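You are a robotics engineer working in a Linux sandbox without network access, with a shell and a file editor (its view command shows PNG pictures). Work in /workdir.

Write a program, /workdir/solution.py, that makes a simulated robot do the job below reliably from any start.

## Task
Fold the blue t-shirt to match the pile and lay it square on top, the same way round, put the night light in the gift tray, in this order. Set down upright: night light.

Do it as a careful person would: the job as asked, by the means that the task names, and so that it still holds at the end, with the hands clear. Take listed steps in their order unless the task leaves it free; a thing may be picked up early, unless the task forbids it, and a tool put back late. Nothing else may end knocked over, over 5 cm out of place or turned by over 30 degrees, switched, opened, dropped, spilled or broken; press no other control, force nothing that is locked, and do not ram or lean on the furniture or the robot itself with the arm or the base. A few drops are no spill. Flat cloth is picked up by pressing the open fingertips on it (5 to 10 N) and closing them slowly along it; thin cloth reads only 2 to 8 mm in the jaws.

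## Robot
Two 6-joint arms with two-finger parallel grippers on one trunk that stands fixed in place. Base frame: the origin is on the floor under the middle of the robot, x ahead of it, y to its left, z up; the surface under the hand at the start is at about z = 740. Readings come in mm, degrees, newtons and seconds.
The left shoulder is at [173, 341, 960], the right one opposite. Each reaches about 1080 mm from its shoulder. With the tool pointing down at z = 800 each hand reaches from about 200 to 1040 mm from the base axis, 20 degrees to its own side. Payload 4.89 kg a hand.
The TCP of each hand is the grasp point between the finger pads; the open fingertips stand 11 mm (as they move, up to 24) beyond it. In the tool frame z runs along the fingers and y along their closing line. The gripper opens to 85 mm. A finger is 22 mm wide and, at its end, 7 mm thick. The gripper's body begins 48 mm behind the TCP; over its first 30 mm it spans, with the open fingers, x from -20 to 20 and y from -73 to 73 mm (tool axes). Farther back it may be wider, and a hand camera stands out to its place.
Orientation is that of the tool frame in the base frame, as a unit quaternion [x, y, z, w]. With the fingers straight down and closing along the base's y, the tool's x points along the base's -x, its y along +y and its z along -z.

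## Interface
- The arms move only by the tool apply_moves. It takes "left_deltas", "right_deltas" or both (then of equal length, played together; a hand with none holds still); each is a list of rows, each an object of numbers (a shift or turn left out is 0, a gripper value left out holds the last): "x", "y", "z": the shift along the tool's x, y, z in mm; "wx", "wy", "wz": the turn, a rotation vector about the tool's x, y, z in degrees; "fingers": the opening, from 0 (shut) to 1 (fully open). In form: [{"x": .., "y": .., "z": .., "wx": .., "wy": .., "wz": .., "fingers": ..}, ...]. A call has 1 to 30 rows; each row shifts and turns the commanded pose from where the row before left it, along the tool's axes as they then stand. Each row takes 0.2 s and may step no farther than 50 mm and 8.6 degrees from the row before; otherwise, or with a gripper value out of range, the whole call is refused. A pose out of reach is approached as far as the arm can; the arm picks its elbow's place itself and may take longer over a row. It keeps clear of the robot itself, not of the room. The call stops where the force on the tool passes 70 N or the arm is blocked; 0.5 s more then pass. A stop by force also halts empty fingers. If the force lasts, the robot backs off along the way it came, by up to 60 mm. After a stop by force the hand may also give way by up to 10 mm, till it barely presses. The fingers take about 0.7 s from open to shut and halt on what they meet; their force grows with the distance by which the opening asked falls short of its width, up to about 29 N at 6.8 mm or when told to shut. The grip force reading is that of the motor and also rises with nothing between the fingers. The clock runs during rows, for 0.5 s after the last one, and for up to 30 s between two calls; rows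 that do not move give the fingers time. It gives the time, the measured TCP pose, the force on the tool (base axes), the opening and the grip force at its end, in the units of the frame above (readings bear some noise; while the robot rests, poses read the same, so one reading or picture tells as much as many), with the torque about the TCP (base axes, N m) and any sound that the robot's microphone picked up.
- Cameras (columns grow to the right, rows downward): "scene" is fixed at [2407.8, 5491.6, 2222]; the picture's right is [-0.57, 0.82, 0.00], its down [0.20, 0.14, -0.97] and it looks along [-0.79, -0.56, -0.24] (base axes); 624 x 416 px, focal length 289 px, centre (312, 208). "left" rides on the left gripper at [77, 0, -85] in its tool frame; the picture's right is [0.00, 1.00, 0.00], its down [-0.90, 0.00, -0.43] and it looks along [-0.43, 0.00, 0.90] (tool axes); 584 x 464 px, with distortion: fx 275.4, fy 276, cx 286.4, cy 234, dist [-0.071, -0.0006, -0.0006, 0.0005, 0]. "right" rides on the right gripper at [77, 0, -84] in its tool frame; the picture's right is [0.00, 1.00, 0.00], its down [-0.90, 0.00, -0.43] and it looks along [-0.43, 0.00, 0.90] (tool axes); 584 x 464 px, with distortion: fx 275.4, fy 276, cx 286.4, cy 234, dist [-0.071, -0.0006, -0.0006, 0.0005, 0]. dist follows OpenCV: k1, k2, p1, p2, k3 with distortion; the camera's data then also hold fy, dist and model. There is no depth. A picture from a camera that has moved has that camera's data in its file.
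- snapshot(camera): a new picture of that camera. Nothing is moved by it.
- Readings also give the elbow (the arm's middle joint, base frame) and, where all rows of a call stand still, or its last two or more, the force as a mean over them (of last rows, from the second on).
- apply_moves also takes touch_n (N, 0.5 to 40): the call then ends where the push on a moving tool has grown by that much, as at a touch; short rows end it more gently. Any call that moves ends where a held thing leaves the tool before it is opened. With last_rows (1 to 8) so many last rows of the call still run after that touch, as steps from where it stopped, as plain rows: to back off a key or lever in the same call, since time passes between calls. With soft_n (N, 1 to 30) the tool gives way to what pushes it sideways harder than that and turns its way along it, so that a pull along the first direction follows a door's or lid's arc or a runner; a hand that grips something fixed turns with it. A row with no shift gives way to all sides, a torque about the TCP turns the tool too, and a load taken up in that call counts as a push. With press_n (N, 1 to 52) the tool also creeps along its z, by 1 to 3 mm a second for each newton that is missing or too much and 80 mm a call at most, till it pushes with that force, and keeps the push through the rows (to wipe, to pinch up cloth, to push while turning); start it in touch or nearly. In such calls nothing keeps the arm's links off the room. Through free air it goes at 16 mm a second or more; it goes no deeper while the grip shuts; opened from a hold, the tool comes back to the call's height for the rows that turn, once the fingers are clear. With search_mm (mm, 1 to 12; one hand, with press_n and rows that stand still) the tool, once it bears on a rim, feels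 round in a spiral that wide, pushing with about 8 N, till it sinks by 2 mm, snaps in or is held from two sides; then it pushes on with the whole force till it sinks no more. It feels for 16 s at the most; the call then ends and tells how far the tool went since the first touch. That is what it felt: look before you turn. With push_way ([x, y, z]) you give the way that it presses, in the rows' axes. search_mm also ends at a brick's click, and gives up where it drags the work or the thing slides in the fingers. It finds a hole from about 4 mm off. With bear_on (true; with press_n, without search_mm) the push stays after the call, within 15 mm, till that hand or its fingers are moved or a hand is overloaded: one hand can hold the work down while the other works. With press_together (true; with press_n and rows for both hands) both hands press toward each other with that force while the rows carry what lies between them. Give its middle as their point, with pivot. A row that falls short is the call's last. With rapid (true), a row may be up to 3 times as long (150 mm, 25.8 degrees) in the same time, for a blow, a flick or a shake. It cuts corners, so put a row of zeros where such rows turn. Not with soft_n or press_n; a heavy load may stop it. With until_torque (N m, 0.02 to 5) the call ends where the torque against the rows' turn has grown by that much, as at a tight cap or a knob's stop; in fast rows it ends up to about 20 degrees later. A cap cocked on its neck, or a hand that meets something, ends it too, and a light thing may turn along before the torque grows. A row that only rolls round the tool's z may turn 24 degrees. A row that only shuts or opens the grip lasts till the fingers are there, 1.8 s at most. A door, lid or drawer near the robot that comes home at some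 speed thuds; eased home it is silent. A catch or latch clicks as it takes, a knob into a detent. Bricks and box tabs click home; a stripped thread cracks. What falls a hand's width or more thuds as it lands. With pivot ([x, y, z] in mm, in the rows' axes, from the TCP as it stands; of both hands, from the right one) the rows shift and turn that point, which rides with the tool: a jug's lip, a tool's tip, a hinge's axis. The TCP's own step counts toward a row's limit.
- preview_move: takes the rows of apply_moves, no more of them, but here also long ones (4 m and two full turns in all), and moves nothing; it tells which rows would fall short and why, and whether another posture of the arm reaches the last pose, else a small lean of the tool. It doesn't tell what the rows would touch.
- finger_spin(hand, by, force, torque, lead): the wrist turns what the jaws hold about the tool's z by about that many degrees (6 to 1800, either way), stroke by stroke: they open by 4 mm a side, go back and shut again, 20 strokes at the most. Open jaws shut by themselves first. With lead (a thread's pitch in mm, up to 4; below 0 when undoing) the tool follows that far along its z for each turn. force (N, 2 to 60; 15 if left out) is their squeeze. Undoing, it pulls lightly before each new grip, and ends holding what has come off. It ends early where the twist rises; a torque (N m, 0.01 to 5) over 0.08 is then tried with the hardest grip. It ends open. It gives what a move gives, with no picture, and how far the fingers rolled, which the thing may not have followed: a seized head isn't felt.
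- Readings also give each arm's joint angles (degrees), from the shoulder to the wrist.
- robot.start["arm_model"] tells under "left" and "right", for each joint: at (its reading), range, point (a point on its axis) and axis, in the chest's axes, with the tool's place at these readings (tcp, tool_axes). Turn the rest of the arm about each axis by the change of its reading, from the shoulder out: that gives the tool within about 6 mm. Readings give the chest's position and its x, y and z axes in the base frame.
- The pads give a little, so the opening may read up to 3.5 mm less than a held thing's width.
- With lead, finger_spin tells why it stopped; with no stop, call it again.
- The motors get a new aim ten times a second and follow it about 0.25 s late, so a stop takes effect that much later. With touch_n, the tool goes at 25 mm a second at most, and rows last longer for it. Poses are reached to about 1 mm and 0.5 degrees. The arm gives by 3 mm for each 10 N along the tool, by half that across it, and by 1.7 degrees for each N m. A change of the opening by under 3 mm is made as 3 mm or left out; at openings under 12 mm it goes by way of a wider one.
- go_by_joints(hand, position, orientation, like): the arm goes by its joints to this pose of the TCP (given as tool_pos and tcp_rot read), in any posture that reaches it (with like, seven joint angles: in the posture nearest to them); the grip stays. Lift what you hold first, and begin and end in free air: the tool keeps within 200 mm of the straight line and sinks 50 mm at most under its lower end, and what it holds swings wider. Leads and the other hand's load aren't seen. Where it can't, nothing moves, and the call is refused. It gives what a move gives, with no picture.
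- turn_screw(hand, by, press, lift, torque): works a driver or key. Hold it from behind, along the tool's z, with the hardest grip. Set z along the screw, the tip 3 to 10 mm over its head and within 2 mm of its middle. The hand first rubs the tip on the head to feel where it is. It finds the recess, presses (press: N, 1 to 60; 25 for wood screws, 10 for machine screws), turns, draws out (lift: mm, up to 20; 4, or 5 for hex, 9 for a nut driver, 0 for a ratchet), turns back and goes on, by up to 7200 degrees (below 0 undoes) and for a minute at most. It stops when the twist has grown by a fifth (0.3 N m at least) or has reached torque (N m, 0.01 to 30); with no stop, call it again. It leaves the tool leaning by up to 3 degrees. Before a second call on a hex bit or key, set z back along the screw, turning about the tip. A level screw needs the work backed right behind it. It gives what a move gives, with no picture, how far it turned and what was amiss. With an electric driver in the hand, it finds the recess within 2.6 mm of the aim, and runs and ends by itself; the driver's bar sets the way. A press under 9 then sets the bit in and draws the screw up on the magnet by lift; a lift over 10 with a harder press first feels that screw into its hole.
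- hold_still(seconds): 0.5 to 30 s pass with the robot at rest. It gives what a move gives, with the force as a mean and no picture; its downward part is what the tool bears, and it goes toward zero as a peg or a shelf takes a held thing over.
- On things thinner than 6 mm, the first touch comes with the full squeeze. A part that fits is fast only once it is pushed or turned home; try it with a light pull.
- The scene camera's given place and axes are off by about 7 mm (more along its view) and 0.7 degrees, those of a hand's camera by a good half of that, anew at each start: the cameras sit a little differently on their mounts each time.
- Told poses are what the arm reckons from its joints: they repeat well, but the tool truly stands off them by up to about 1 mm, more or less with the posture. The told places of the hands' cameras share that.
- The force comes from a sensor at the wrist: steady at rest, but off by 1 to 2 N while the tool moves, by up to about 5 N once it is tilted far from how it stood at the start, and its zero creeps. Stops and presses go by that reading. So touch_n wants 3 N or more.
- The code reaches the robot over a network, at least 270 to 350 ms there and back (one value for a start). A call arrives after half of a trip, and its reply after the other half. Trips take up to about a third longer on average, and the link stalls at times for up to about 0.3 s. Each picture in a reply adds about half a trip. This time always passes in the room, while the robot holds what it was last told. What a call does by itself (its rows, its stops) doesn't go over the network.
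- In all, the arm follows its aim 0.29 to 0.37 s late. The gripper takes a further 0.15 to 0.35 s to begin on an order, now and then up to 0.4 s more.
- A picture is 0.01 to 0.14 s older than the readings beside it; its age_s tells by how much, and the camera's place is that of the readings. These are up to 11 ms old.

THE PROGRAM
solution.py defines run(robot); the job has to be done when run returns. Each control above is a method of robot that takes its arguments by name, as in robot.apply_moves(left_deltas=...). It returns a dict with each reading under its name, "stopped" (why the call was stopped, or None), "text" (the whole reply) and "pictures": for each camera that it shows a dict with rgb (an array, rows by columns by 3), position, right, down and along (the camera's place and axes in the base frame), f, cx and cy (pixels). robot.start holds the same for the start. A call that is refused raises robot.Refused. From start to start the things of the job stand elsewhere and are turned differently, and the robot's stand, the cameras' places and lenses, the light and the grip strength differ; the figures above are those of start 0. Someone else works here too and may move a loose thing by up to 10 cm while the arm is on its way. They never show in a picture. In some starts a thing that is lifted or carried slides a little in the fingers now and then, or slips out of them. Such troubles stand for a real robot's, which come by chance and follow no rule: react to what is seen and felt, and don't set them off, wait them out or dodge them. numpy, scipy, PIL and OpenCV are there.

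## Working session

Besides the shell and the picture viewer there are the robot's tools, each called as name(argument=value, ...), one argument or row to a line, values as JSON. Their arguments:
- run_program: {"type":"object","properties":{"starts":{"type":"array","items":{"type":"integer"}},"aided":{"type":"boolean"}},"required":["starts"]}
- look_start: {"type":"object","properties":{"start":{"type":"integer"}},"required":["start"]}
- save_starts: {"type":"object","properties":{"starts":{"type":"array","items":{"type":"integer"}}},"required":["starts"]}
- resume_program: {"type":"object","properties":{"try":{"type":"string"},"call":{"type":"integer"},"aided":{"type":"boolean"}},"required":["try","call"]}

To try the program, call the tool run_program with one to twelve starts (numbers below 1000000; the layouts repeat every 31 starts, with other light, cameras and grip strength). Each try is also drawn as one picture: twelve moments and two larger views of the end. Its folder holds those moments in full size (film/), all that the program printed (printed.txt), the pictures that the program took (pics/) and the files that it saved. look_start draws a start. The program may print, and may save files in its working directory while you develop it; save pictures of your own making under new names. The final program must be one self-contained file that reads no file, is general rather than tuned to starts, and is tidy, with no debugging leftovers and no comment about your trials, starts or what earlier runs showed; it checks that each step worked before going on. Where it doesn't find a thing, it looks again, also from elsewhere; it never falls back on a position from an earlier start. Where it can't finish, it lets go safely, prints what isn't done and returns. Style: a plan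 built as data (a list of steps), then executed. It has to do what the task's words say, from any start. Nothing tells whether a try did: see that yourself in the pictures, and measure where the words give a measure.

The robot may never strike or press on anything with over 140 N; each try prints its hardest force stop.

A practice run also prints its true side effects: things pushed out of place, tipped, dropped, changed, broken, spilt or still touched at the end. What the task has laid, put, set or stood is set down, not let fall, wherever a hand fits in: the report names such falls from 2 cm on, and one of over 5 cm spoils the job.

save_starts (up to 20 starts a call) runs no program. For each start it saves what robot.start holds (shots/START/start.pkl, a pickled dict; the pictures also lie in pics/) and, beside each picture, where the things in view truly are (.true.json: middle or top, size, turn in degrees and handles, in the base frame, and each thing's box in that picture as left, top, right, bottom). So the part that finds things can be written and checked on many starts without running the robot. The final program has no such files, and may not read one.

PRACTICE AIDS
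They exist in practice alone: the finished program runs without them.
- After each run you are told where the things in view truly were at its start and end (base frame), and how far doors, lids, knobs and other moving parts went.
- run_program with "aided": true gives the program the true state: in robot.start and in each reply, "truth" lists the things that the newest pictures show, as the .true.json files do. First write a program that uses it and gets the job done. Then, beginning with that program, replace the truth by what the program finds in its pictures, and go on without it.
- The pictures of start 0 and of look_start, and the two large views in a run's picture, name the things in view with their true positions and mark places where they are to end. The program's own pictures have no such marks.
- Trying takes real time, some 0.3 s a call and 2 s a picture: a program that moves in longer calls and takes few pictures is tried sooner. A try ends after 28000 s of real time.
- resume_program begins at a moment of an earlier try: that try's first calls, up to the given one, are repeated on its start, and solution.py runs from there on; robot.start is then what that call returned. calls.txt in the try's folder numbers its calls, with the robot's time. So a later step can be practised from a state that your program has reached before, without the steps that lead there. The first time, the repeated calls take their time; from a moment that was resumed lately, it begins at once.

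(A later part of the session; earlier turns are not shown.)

View /workdir/tmp/m1.png

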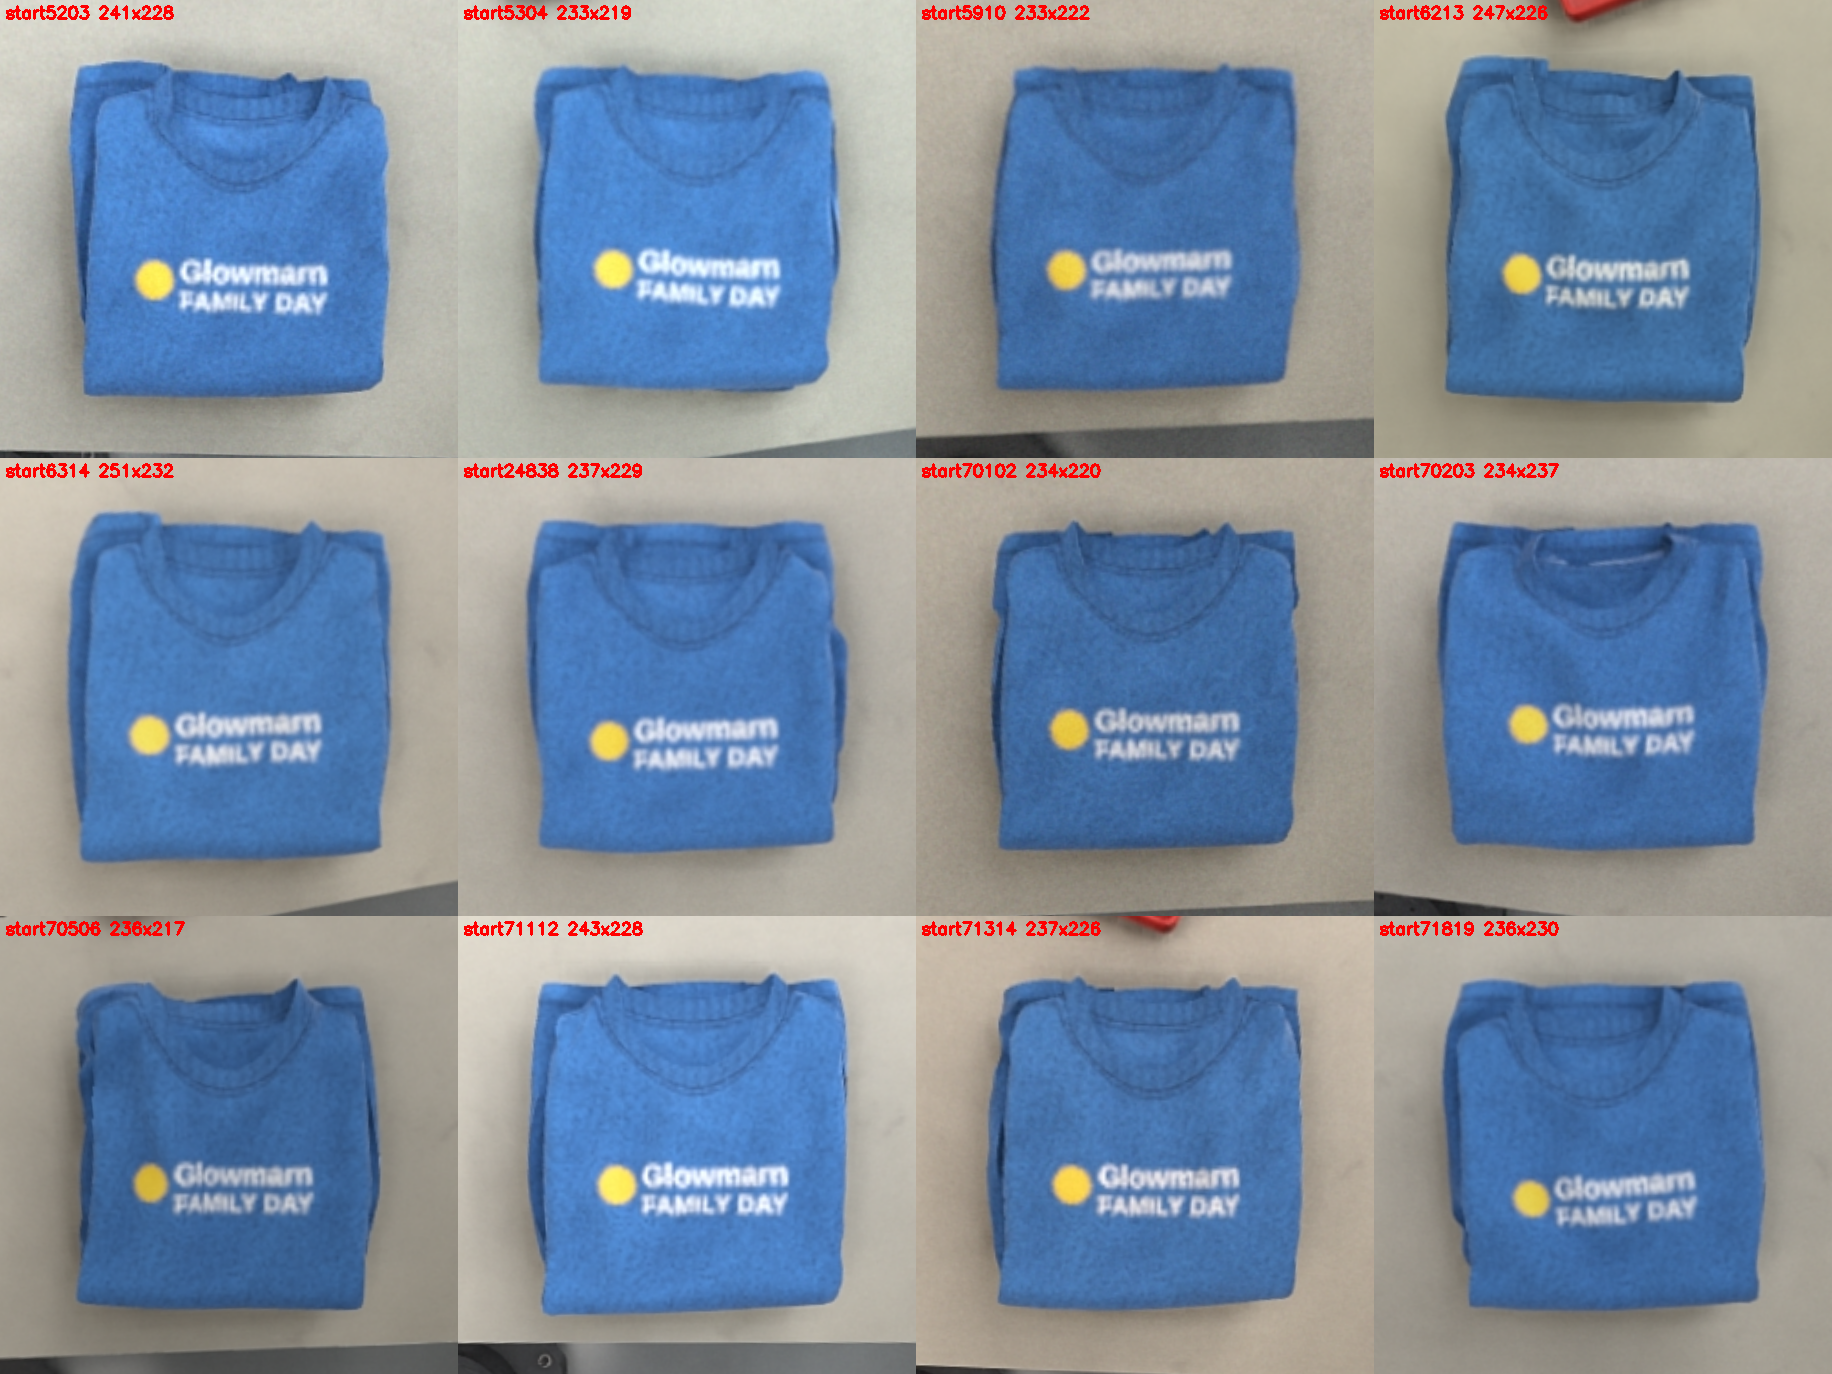

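run_program(
  starts=[93022,27955,465027,8088,899030,241088,1397,38259,775008,3084,172221,558025],
)

```text
start 93022: the program ran to its end; ended at 425 s after 211 calls; force stops 0; side effects: none; picture: runs/070_start93022/film.png
truly, at the start (base frame, mm): blue t-shirt middle [734.0, -56.0, 742.0], its own corners (two of the hem, then the upper outer ends) [[475.0, -240.0, 742.0], [473.0, 125.0, 742.0], [859.0, 219.0, 743.0], [862.0, -330.0, 743.0]], the middle of its top edge [958.0, -55.0, 742.0], 100% lying open; night light middle [739.0, 240.0, 768.0], turned -108.0 degrees; works tray top [930.0, -483.0, 744.0], turned -97.0 degrees; folded blue t-shirt middle [636.0, -485.0, 771.0], turned -78.0 degrees; folded blue t-shirt middle [638.0, -486.0, 750.0], turned -81.0 degrees; gift tray middle [930.0, -483.0, 751.0], turned -97.0 degrees
truly, at the end (base frame, mm): blue t-shirt middle [625.0, -489.0, 793.0], its own corners (two of the hem, then the upper outer ends) [[734.0, -414.0, 792.0], [747.0, -516.0, 799.0], [600.0, -478.0, 786.0], [610.0, -522.0, 792.0]], the middle of its top edge [736.0, -463.0, 789.0], 28% lying open; night light middle [932.0, -482.0, 772.0], turned -108.0 degrees; works tray top [930.0, -483.0, 744.0], turned -97.0 degrees; folded blue t-shirt middle [636.0, -485.0, 771.0], turned -78.0 degrees; folded blue t-shirt middle [638.0, -486.0, 750.0], turned -81.0 degrees
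Done.

start 27955: the program ran to its end; ended at 418 s after 206 calls; force stops 0; side effects: none; picture: runs/070_start27955/film.png
truly, at the start (base frame, mm): blue t-shirt middle [820.0, 77.0, 742.0], its own corners (two of the hem, then the upper outer ends) [[569.0, -117.0, 742.0], [552.0, 247.0, 742.0], [934.0, 357.0, 743.0], [960.0, -191.0, 743.0]], the middle of its top edge [1044.0, 88.0, 742.0], 100% lying open; night light middle [774.0, 494.0, 768.0], turned -132.0 degrees; works tray top [950.0, -332.0, 744.0], turned -77.0 degrees; folded blue t-shirt middle [689.0, -393.0, 771.0], turned -91.0 degrees; folded blue t-shirt middle [686.0, -403.0, 750.0], turned -94.0 degrees
truly, at the end (base frame, mm): blue t-shirt middle [674.0, -390.0, 793.0], its own corners (two of the hem, then the upper outer ends) [[797.0, -349.0, 794.0], [794.0, -442.0, 799.0], [653.0, -371.0, 786.0], [665.0, -421.0, 790.0]], the middle of its top edge [786.0, -389.0, 797.0], 27% lying open; night light middle [953.0, -332.0, 772.0], turned -129.0 degrees; works tray top [950.0, -332.0, 744.0], turned -77.0 degrees; folded blue t-shirt middle [689.0, -393.0, 771.0], turned -91.0 degrees; folded blue t-shirt middle [686.0, -403.0, 750.0], turned -94.0 degrees
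Done.

start 465027: the program ran to its end; ended at 423 s after 206 calls; force stops 0; side effects: none; picture: runs/070_start465027/film.png
truly, at the start (base frame, mm): blue t-shirt middle [737.0, -100.0, 742.0], its own corners (two of the hem, then the upper outer ends) [[482.0, -288.0, 742.0], [473.0, 77.0, 742.0], [858.0, 177.0, 743.0], [870.0, -371.0, 743.0]], the middle of its top edge [961.0, -95.0, 742.0], 100% lying open; night light middle [793.0, 371.0, 768.0], turned 57.0 degrees; works tray top [887.0, -530.0, 744.0], turned -109.0 degrees; folded blue t-shirt middle [647.0, -575.0, 771.0], turned -92.0 degrees; folded blue t-shirt middle [644.0, -585.0, 750.0], turned -94.0 degrees; gift tray middle [887.0, -530.0, 751.0], turned -109.0 degrees
truly, at the end (base frame, mm): blue t-shirt middle [636.0, -566.0, 794.0], its own corners (two of the hem, then the upper outer ends) [[735.0, -505.0, 783.0], [756.0, -602.0, 792.0], [619.0, -546.0, 787.0], [624.0, -596.0, 791.0]], the middle of its top edge [745.0, -569.0, 796.0], 26% lying open; night light middle [891.0, -531.0, 772.0], turned 56.0 degrees; works tray top [887.0, -530.0, 744.0], turned -109.0 degrees; folded blue t-shirt middle [647.0, -575.0, 771.0], turned -92.0 degrees; folded blue t-shirt middle [644.0, -585.0, 750.0], turned -94.0 degrees
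Done.

start 8088: the program ran to its end; ended at 419 s after 205 calls; force stops 0; side effects: none; picture: runs/070_start8088/film.png
truly, at the start (base frame, mm): blue t-shirt middle [709.0, -29.0, 742.0], its own corners (two of the hem, then the upper outer ends) [[458.0, -223.0, 742.0], [441.0, 142.0, 742.0], [823.0, 251.0, 743.0], [848.0, -297.0, 743.0]], the middle of its top edge [933.0, -19.0, 742.0], 100% lying open; night light middle [752.0, 362.0, 768.0], turned 46.0 degrees; works tray top [912.0, -448.0, 744.0], turned -83.0 degrees; folded blue t-shirt middle [587.0, -436.0, 771.0], turned -91.0 degrees; folded blue t-shirt middle [584.0, -445.0, 750.0], turned -93.0 degrees
truly, at the end (base frame, mm): blue t-shirt middle [577.0, -437.0, 794.0], its own corners (two of the hem, then the upper outer ends) [[702.0, -385.0, 793.0], [687.0, -481.0, 791.0], [557.0, -407.0, 786.0], [568.0, -472.0, 790.0]], the middle of its top edge [690.0, -444.0, 788.0], 27% lying open; night light middle [914.0, -449.0, 772.0], turned 46.0 degrees; works tray top [912.0, -448.0, 744.0], turned -83.0 degrees; folded blue t-shirt middle [587.0, -436.0, 771.0], turned -91.0 degrees; folded blue t-shirt middle [584.0, -445.0, 750.0], turned -93.0 degrees
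Done.

start 899030: the program ran to its end; ended at 438 s after 217 calls; force stops 0; side effects: none; picture: runs/070_start899030/film.png
truly, at the start (base frame, mm): blue t-shirt middle [792.0, 31.0, 742.0], its own corners (two of the hem, then the upper outer ends) [[553.0, -178.0, 742.0], [515.0, 185.0, 742.0], [890.0, 317.0, 743.0], [947.0, -229.0, 743.0]], the middle of its top edge [1015.0, 54.0, 742.0], 100% lying open; night light middle [962.0, 387.0, 768.0], turned -74.0 degrees; works tray top [929.0, -402.0, 744.0], turned -88.0 degrees; folded blue t-shirt middle [640.0, -393.0, 771.0], turned -79.0 degrees; folded blue t-shirt middle [642.0, -395.0, 750.0], turned -81.0 degrees
truly, at the end (base frame, mm): blue t-shirt middle [632.0, -395.0, 793.0], its own corners (two of the hem, then the upper outer ends) [[739.0, -325.0, 793.0], [757.0, -422.0, 791.0], [613.0, -377.0, 786.0], [631.0, -431.0, 790.0]], the middle of its top edge [738.0, -369.0, 788.0], 28% lying open; night light middle [929.0, -401.0, 772.0], turned -77.0 degrees; works tray top [929.0, -402.0, 744.0], turned -88.0 degrees; folded blue t-shirt middle [640.0, -393.0, 771.0], turned -79.0 degrees; folded blue t-shirt middle [642.0, -395.0, 750.0], turned -81.0 degrees
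Done.

start 241088: the program ran to its end; ended at 403 s after 196 calls; force stops 0; side effects: none; picture: runs/070_start241088/film.png
truly, at the start (base frame, mm): blue t-shirt middle [787.0, -47.0, 742.0], its own corners (two of the hem, then the upper outer ends) [[531.0, -235.0, 742.0], [524.0, 130.0, 742.0], [908.0, 230.0, 743.0], [920.0, -319.0, 743.0]], the middle of its top edge [1011.0, -42.0, 742.0], 100% lying open; night light middle [810.0, 433.0, 768.0], turned 26.0 degrees; works tray top [937.0, -509.0, 744.0], turned -96.0 degrees; folded blue t-shirt middle [641.0, -539.0, 771.0], turned -92.0 degrees; folded blue t-shirt middle [639.0, -550.0, 750.0], turned -94.0 degrees
truly, at the end (base frame, mm): blue t-shirt middle [635.0, -541.0, 794.0], its own corners (two of the hem, then the upper outer ends) [[768.0, -484.0, 792.0], [750.0, -589.0, 792.0], [621.0, -509.0, 786.0], [618.0, -565.0, 790.0]], the middle of its top edge [745.0, -540.0, 788.0], 28% lying open; night light middle [938.0, -509.0, 772.0], turned 28.0 degrees; works tray top [937.0, -509.0, 744.0], turned -96.0 degrees; folded blue t-shirt middle [641.0, -540.0, 771.0], turned -92.0 degrees; folded blue t-shirt middle [639.0, -550.0, 750.0], turned -94.0 degrees
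Done.

start 1397: the program ran to its end; ended at 406 s after 204 calls; force stops 0; side effects: none; picture: runs/070_start1397/film.png
truly, at the start (base frame, mm): blue t-shirt middle [685.0, 33.0, 742.0], its own corners (two of the hem, then the upper outer ends) [[429.0, -155.0, 742.0], [422.0, 210.0, 742.0], [806.0, 310.0, 743.0], [818.0, -239.0, 743.0]], the middle of its top edge [909.0, 38.0, 742.0], 100% lying open; night light middle [786.0, 386.0, 768.0], turned -89.0 degrees; works tray top [848.0, -423.0, 744.0], turned -58.0 degrees; folded blue t-shirt middle [579.0, -359.0, 771.0], turned -78.0 degrees; folded blue t-shirt middle [581.0, -360.0, 750.0], turned -81.0 degrees; gift tray middle [848.0, -423.0, 751.0], turned -58.0 degrees
truly, at the end (base frame, mm): blue t-shirt middle [569.0, -359.0, 793.0], its own corners (two of the hem, then the upper outer ends) [[682.0, -293.0, 793.0], [704.0, -389.0, 795.0], [559.0, -346.0, 787.0], [547.0, -383.0, 791.0]], the middle of its top edge [678.0, -340.0, 788.0], 28% lying open; night light middle [849.0, -424.0, 772.0], turned -88.0 degrees; works tray top [848.0, -423.0, 744.0], turned -58.0 degrees; folded blue t-shirt middle [579.0, -359.0, 771.0], turned -78.0 degrees; folded blue t-shirt middle [581.0, -360.0, 750.0], turned -81.0 degrees
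Done.

start 38259: the program ran to its end; ended at 427 s after 214 calls; force stops 0; side effects: none; picture: runs/070_start38259/film.png
truly, at the start (base frame, mm): blue t-shirt middle [811.0, -106.0, 742.0], its own corners (two of the hem, then the upper outer ends) [[543.0, -276.0, 742.0], [560.0, 88.0, 742.0], [950.0, 163.0, 743.0], [925.0, -386.0, 743.0]], the middle of its top edge [1035.0, -116.0, 742.0], 100% lying open; night light middle [704.0, 344.0, 768.0], turned 112.0 degrees; works tray top [915.0, -491.0, 744.0], turned -104.0 degrees; folded blue t-shirt middle [669.0, -496.0, 771.0], turned -85.0 degrees; folded blue t-shirt middle [671.0, -501.0, 750.0], turned -87.0 degrees
truly, at the end (base frame, mm): blue t-shirt middle [657.0, -490.0, 793.0], its own corners (two of the hem, then the upper outer ends) [[781.0, -415.0, 792.0], [788.0, -521.0, 794.0], [646.0, -454.0, 786.0], [649.0, -518.0, 790.0]], the middle of its top edge [766.0, -478.0, 787.0], 28% lying open; night light middle [915.0, -490.0, 772.0], turned 112.0 degrees; works tray top [915.0, -491.0, 744.0], turned -104.0 degrees; folded blue t-shirt middle [669.0, -496.0, 771.0], turned -85.0 degrees; folded blue t-shirt middle [671.0, -501.0, 750.0], turned -87.0 degrees
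Done.

start 775008: the program ran to its end; ended at 415 s after 205 calls; force stops 0; side effects: none; picture: runs/070_start775008/film.png
truly, at the start (base frame, mm): blue t-shirt middle [771.0, 20.0, 742.0], its own corners (two of the hem, then the upper outer ends) [[517.0, -171.0, 742.0], [505.0, 194.0, 742.0], [889.0, 299.0, 743.0], [907.0, -250.0, 743.0]], the middle of its top edge [995.0, 28.0, 742.0], 100% lying open; night light middle [833.0, 391.0, 768.0], turned -78.0 degrees; works tray top [903.0, -352.0, 744.0], turned -109.0 degrees; folded blue t-shirt middle [642.0, -418.0, 771.0], turned -92.0 degrees; folded blue t-shirt middle [639.0, -428.0, 750.0], turned -95.0 degrees
truly, at the end (base frame, mm): blue t-shirt middle [625.0, -421.0, 792.0], its own corners (two of the hem, then the upper outer ends) [[753.0, -390.0, 792.0], [749.0, -474.0, 794.0], [611.0, -386.0, 786.0], [611.0, -461.0, 791.0]], the middle of its top edge [735.0, -424.0, 787.0], 29% lying open; night light middle [904.0, -354.0, 772.0], turned -82.0 degrees; works tray top [903.0, -352.0, 744.0], turned -109.0 degrees; folded blue t-shirt middle [642.0, -418.0, 771.0], turned -92.0 degrees; folded blue t-shirt middle [639.0, -428.0, 750.0], turned -95.0 degrees
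Done.

start 3084: the program ran to its end; ended at 423 s after 214 calls; force stops 0; side effects: none; picture: runs/070_start3084/film.png
truly, at the start (base frame, mm): blue t-shirt middle [707.0, 23.0, 742.0], its own corners (two of the hem, then the upper outer ends) [[453.0, -167.0, 742.0], [442.0, 198.0, 742.0], [826.0, 301.0, 743.0], [842.0, -247.0, 743.0]], the middle of its top edge [931.0, 30.0, 742.0], 100% lying open; night light middle [900.0, 300.0, 768.0], turned 151.0 degrees; works tray top [793.0, -500.0, 744.0], turned -77.0 degrees; folded blue t-shirt middle [566.0, -401.0, 771.0], turned -91.0 degrees; folded blue t-shirt middle [564.0, -410.0, 750.0], turned -94.0 degrees; gift tray middle [793.0, -500.0, 751.0], turned -77.0 degrees; t-shirt carton middle [1060.0, 440.0, 800.0], turned -86.0 degrees
truly, at the end (base frame, mm): blue t-shirt middle [555.0, -399.0, 792.0], its own corners (two of the hem, then the upper outer ends) [[683.0, -363.0, 793.0], [679.0, -447.0, 794.0], [551.0, -350.0, 787.0], [553.0, -447.0, 799.0]], the middle of its top edge [663.0, -401.0, 787.0], 28% lying open; night light middle [794.0, -498.0, 772.0], turned 152.0 degrees; works tray top [793.0, -500.0, 744.0], turned -77.0 degrees; folded blue t-shirt middle [566.0, -400.0, 771.0], turned -91.0 degrees; folded blue t-shirt middle [564.0, -410.0, 750.0], turned -94.0 degrees; gift tray middle [793.0, -500.0, 751.0], turned -77.0 degrees
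Done.

start 172221: the program ran to its end; ended at 403 s after 197 calls; force stops 0; side effects: none; picture: runs/070_start172221/film.png
truly, at the start (base frame, mm): blue t-shirt middle [723.0, -1.0, 742.0], its own corners (two of the hem, then the upper outer ends) [[461.0, -180.0, 742.0], [466.0, 184.0, 742.0], [853.0, 272.0, 743.0], [846.0, -277.0, 743.0]], the middle of its top edge [947.0, -4.0, 742.0], 100% lying open; night light middle [793.0, 416.0, 768.0], turned -71.0 degrees; works tray top [921.0, -425.0, 744.0], turned -61.0 degrees; folded blue t-shirt middle [589.0, -384.0, 771.0], turned -87.0 degrees; folded blue t-shirt middle [589.0, -390.0, 750.0], turned -89.0 degrees
truly, at the end (base frame, mm): blue t-shirt middle [577.0, -378.0, 793.0], its own corners (two of the hem, then the upper outer ends) [[700.0, -331.0, 792.0], [708.0, -409.0, 798.0], [563.0, -360.0, 786.0], [547.0, -393.0, 791.0]], the middle of its top edge [686.0, -376.0, 787.0], 28% lying open; night light middle [924.0, -420.0, 772.0], turned -71.0 degrees; works tray top [921.0, -425.0, 744.0], turned -61.0 degrees; folded blue t-shirt middle [589.0, -384.0, 771.0], turned -87.0 degrees; folded blue t-shirt middle [589.0, -390.0, 750.0], turned -89.0 degrees
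Done.

start 558025: the program ran to its end; ended at 421 s after 209 calls; force stops 0; side effects: none; picture: runs/070_start558025/film.png
truly, at the start (base frame, mm): blue t-shirt middle [736.0, 109.0, 742.0], its own corners (two of the hem, then the upper outer ends) [[500.0, -103.0, 742.0], [457.0, 259.0, 742.0], [830.0, 396.0, 743.0], [894.0, -149.0, 743.0]], the middle of its top edge [958.0, 135.0, 742.0], 100% lying open; night light middle [886.0, 395.0, 768.0], turned -7.0 degrees; works tray top [880.0, -346.0, 744.0], turned -58.0 degrees; folded blue t-shirt middle [586.0, -284.0, 771.0], turned -83.0 degrees; folded blue t-shirt middle [589.0, -288.0, 750.0], turned -86.0 degrees; gift tray middle [880.0, -346.0, 751.0], turned -58.0 degrees
truly, at the end (base frame, mm): blue t-shirt middle [576.0, -280.0, 793.0], its own corners (two of the hem, then the upper outer ends) [[690.0, -229.0, 797.0], [702.0, -316.0, 801.0], [559.0, -264.0, 786.0], [566.0, -311.0, 790.0]], the middle of its top edge [684.0, -261.0, 788.0], 28% lying open; night light middle [881.0, -346.0, 772.0], turned -7.0 degrees; works tray top [880.0, -346.0, 744.0], turned -58.0 degrees; folded blue t-shirt middle [586.0, -285.0, 771.0], turned -83.0 degrees; folded blue t-shirt middle [589.0, -288.0, 750.0], turned -86.0 degrees
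Done.
```

```bash
cd /workdir; cmp solution.py runs/070_start558025/solution.py && echo same; cat runs/069*/printed.txt runs/070*/printed.txt | sort | uniq -c; python3 fin2.py 070
```

```text
same
     24 Done.
```

View /workdir/tmp/m1.png

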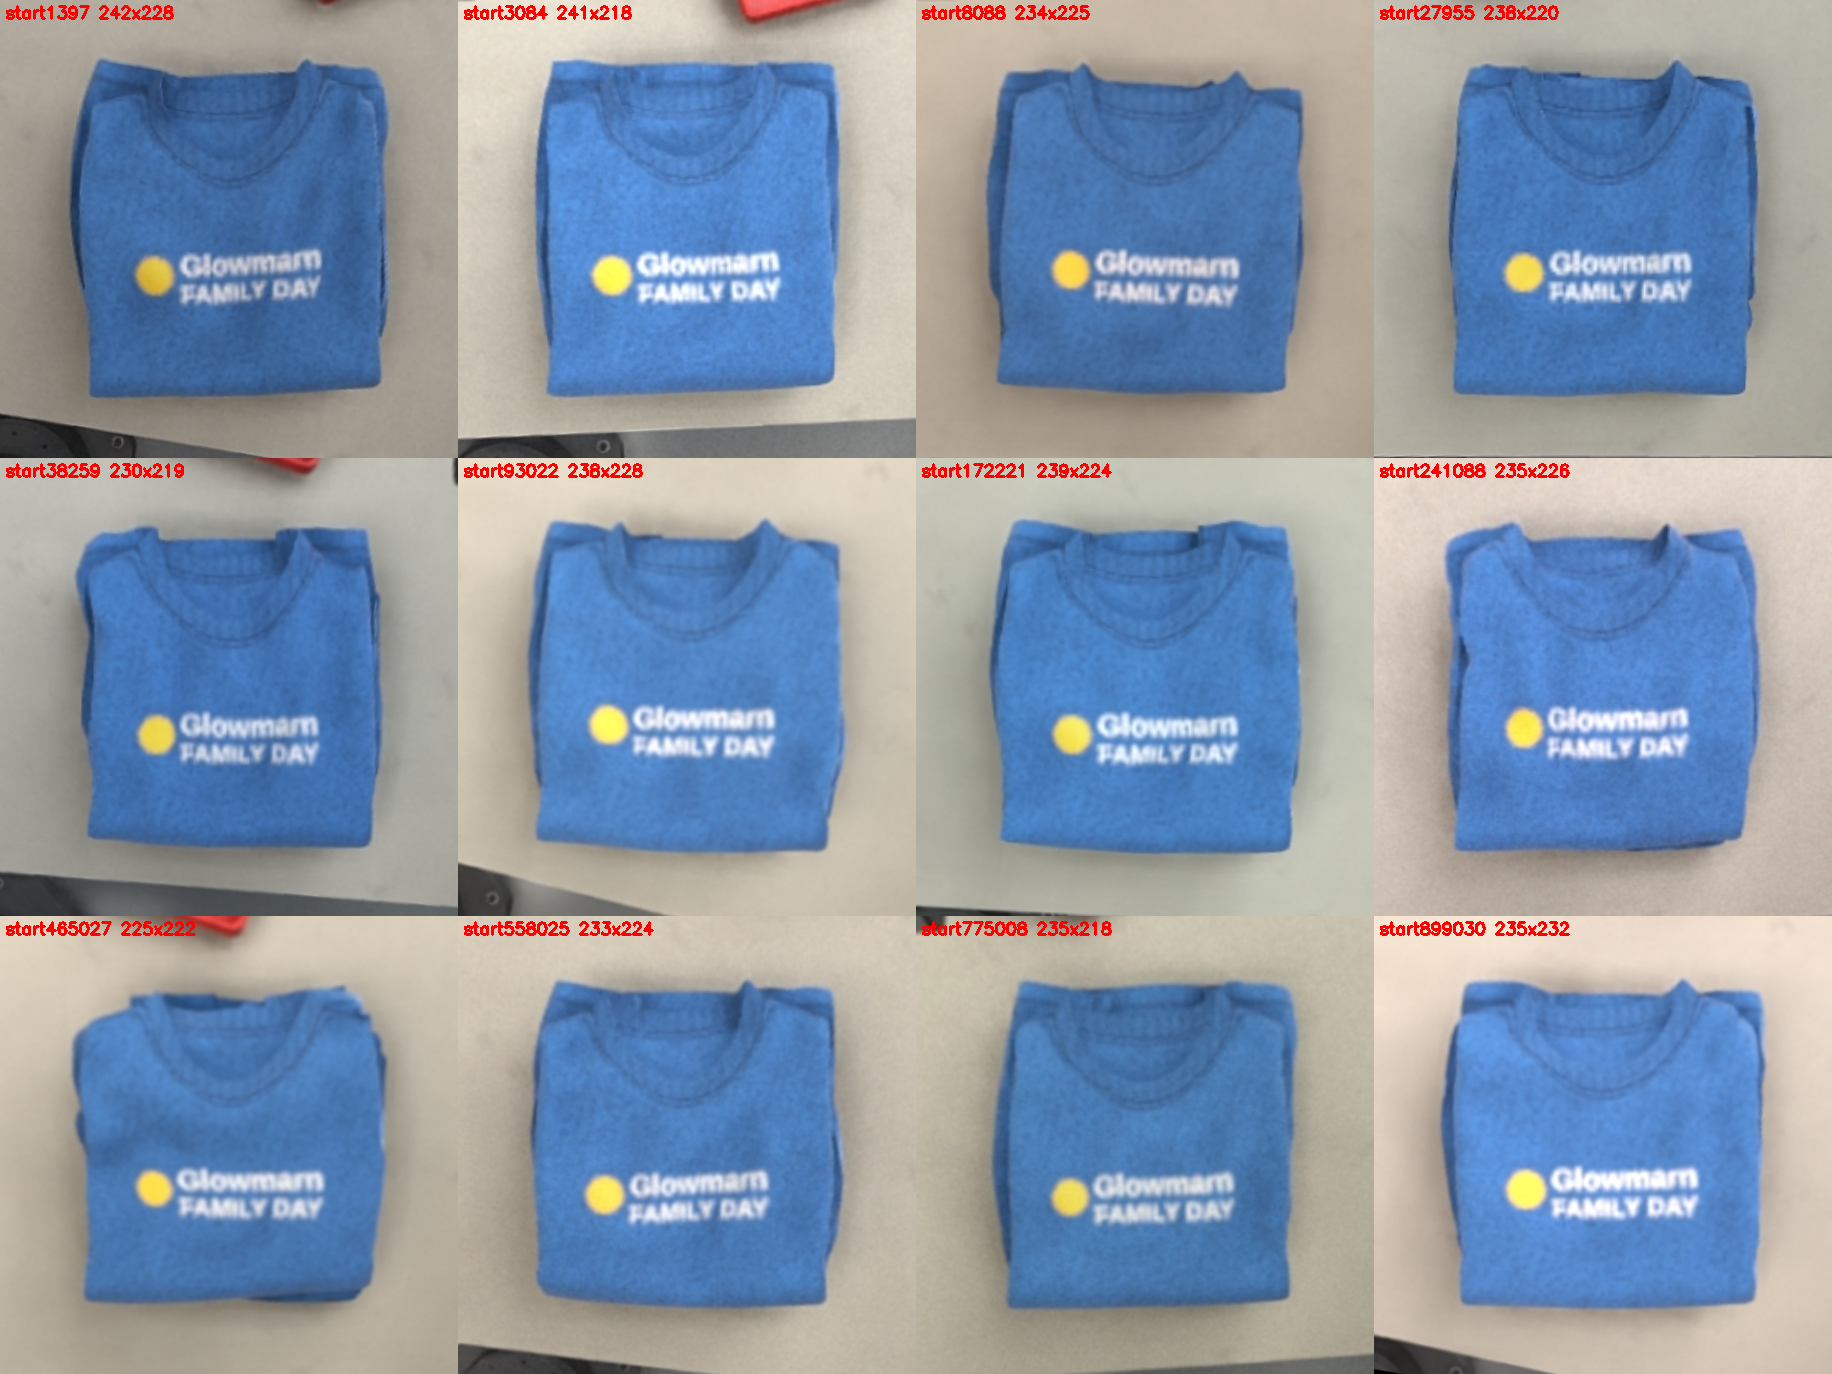

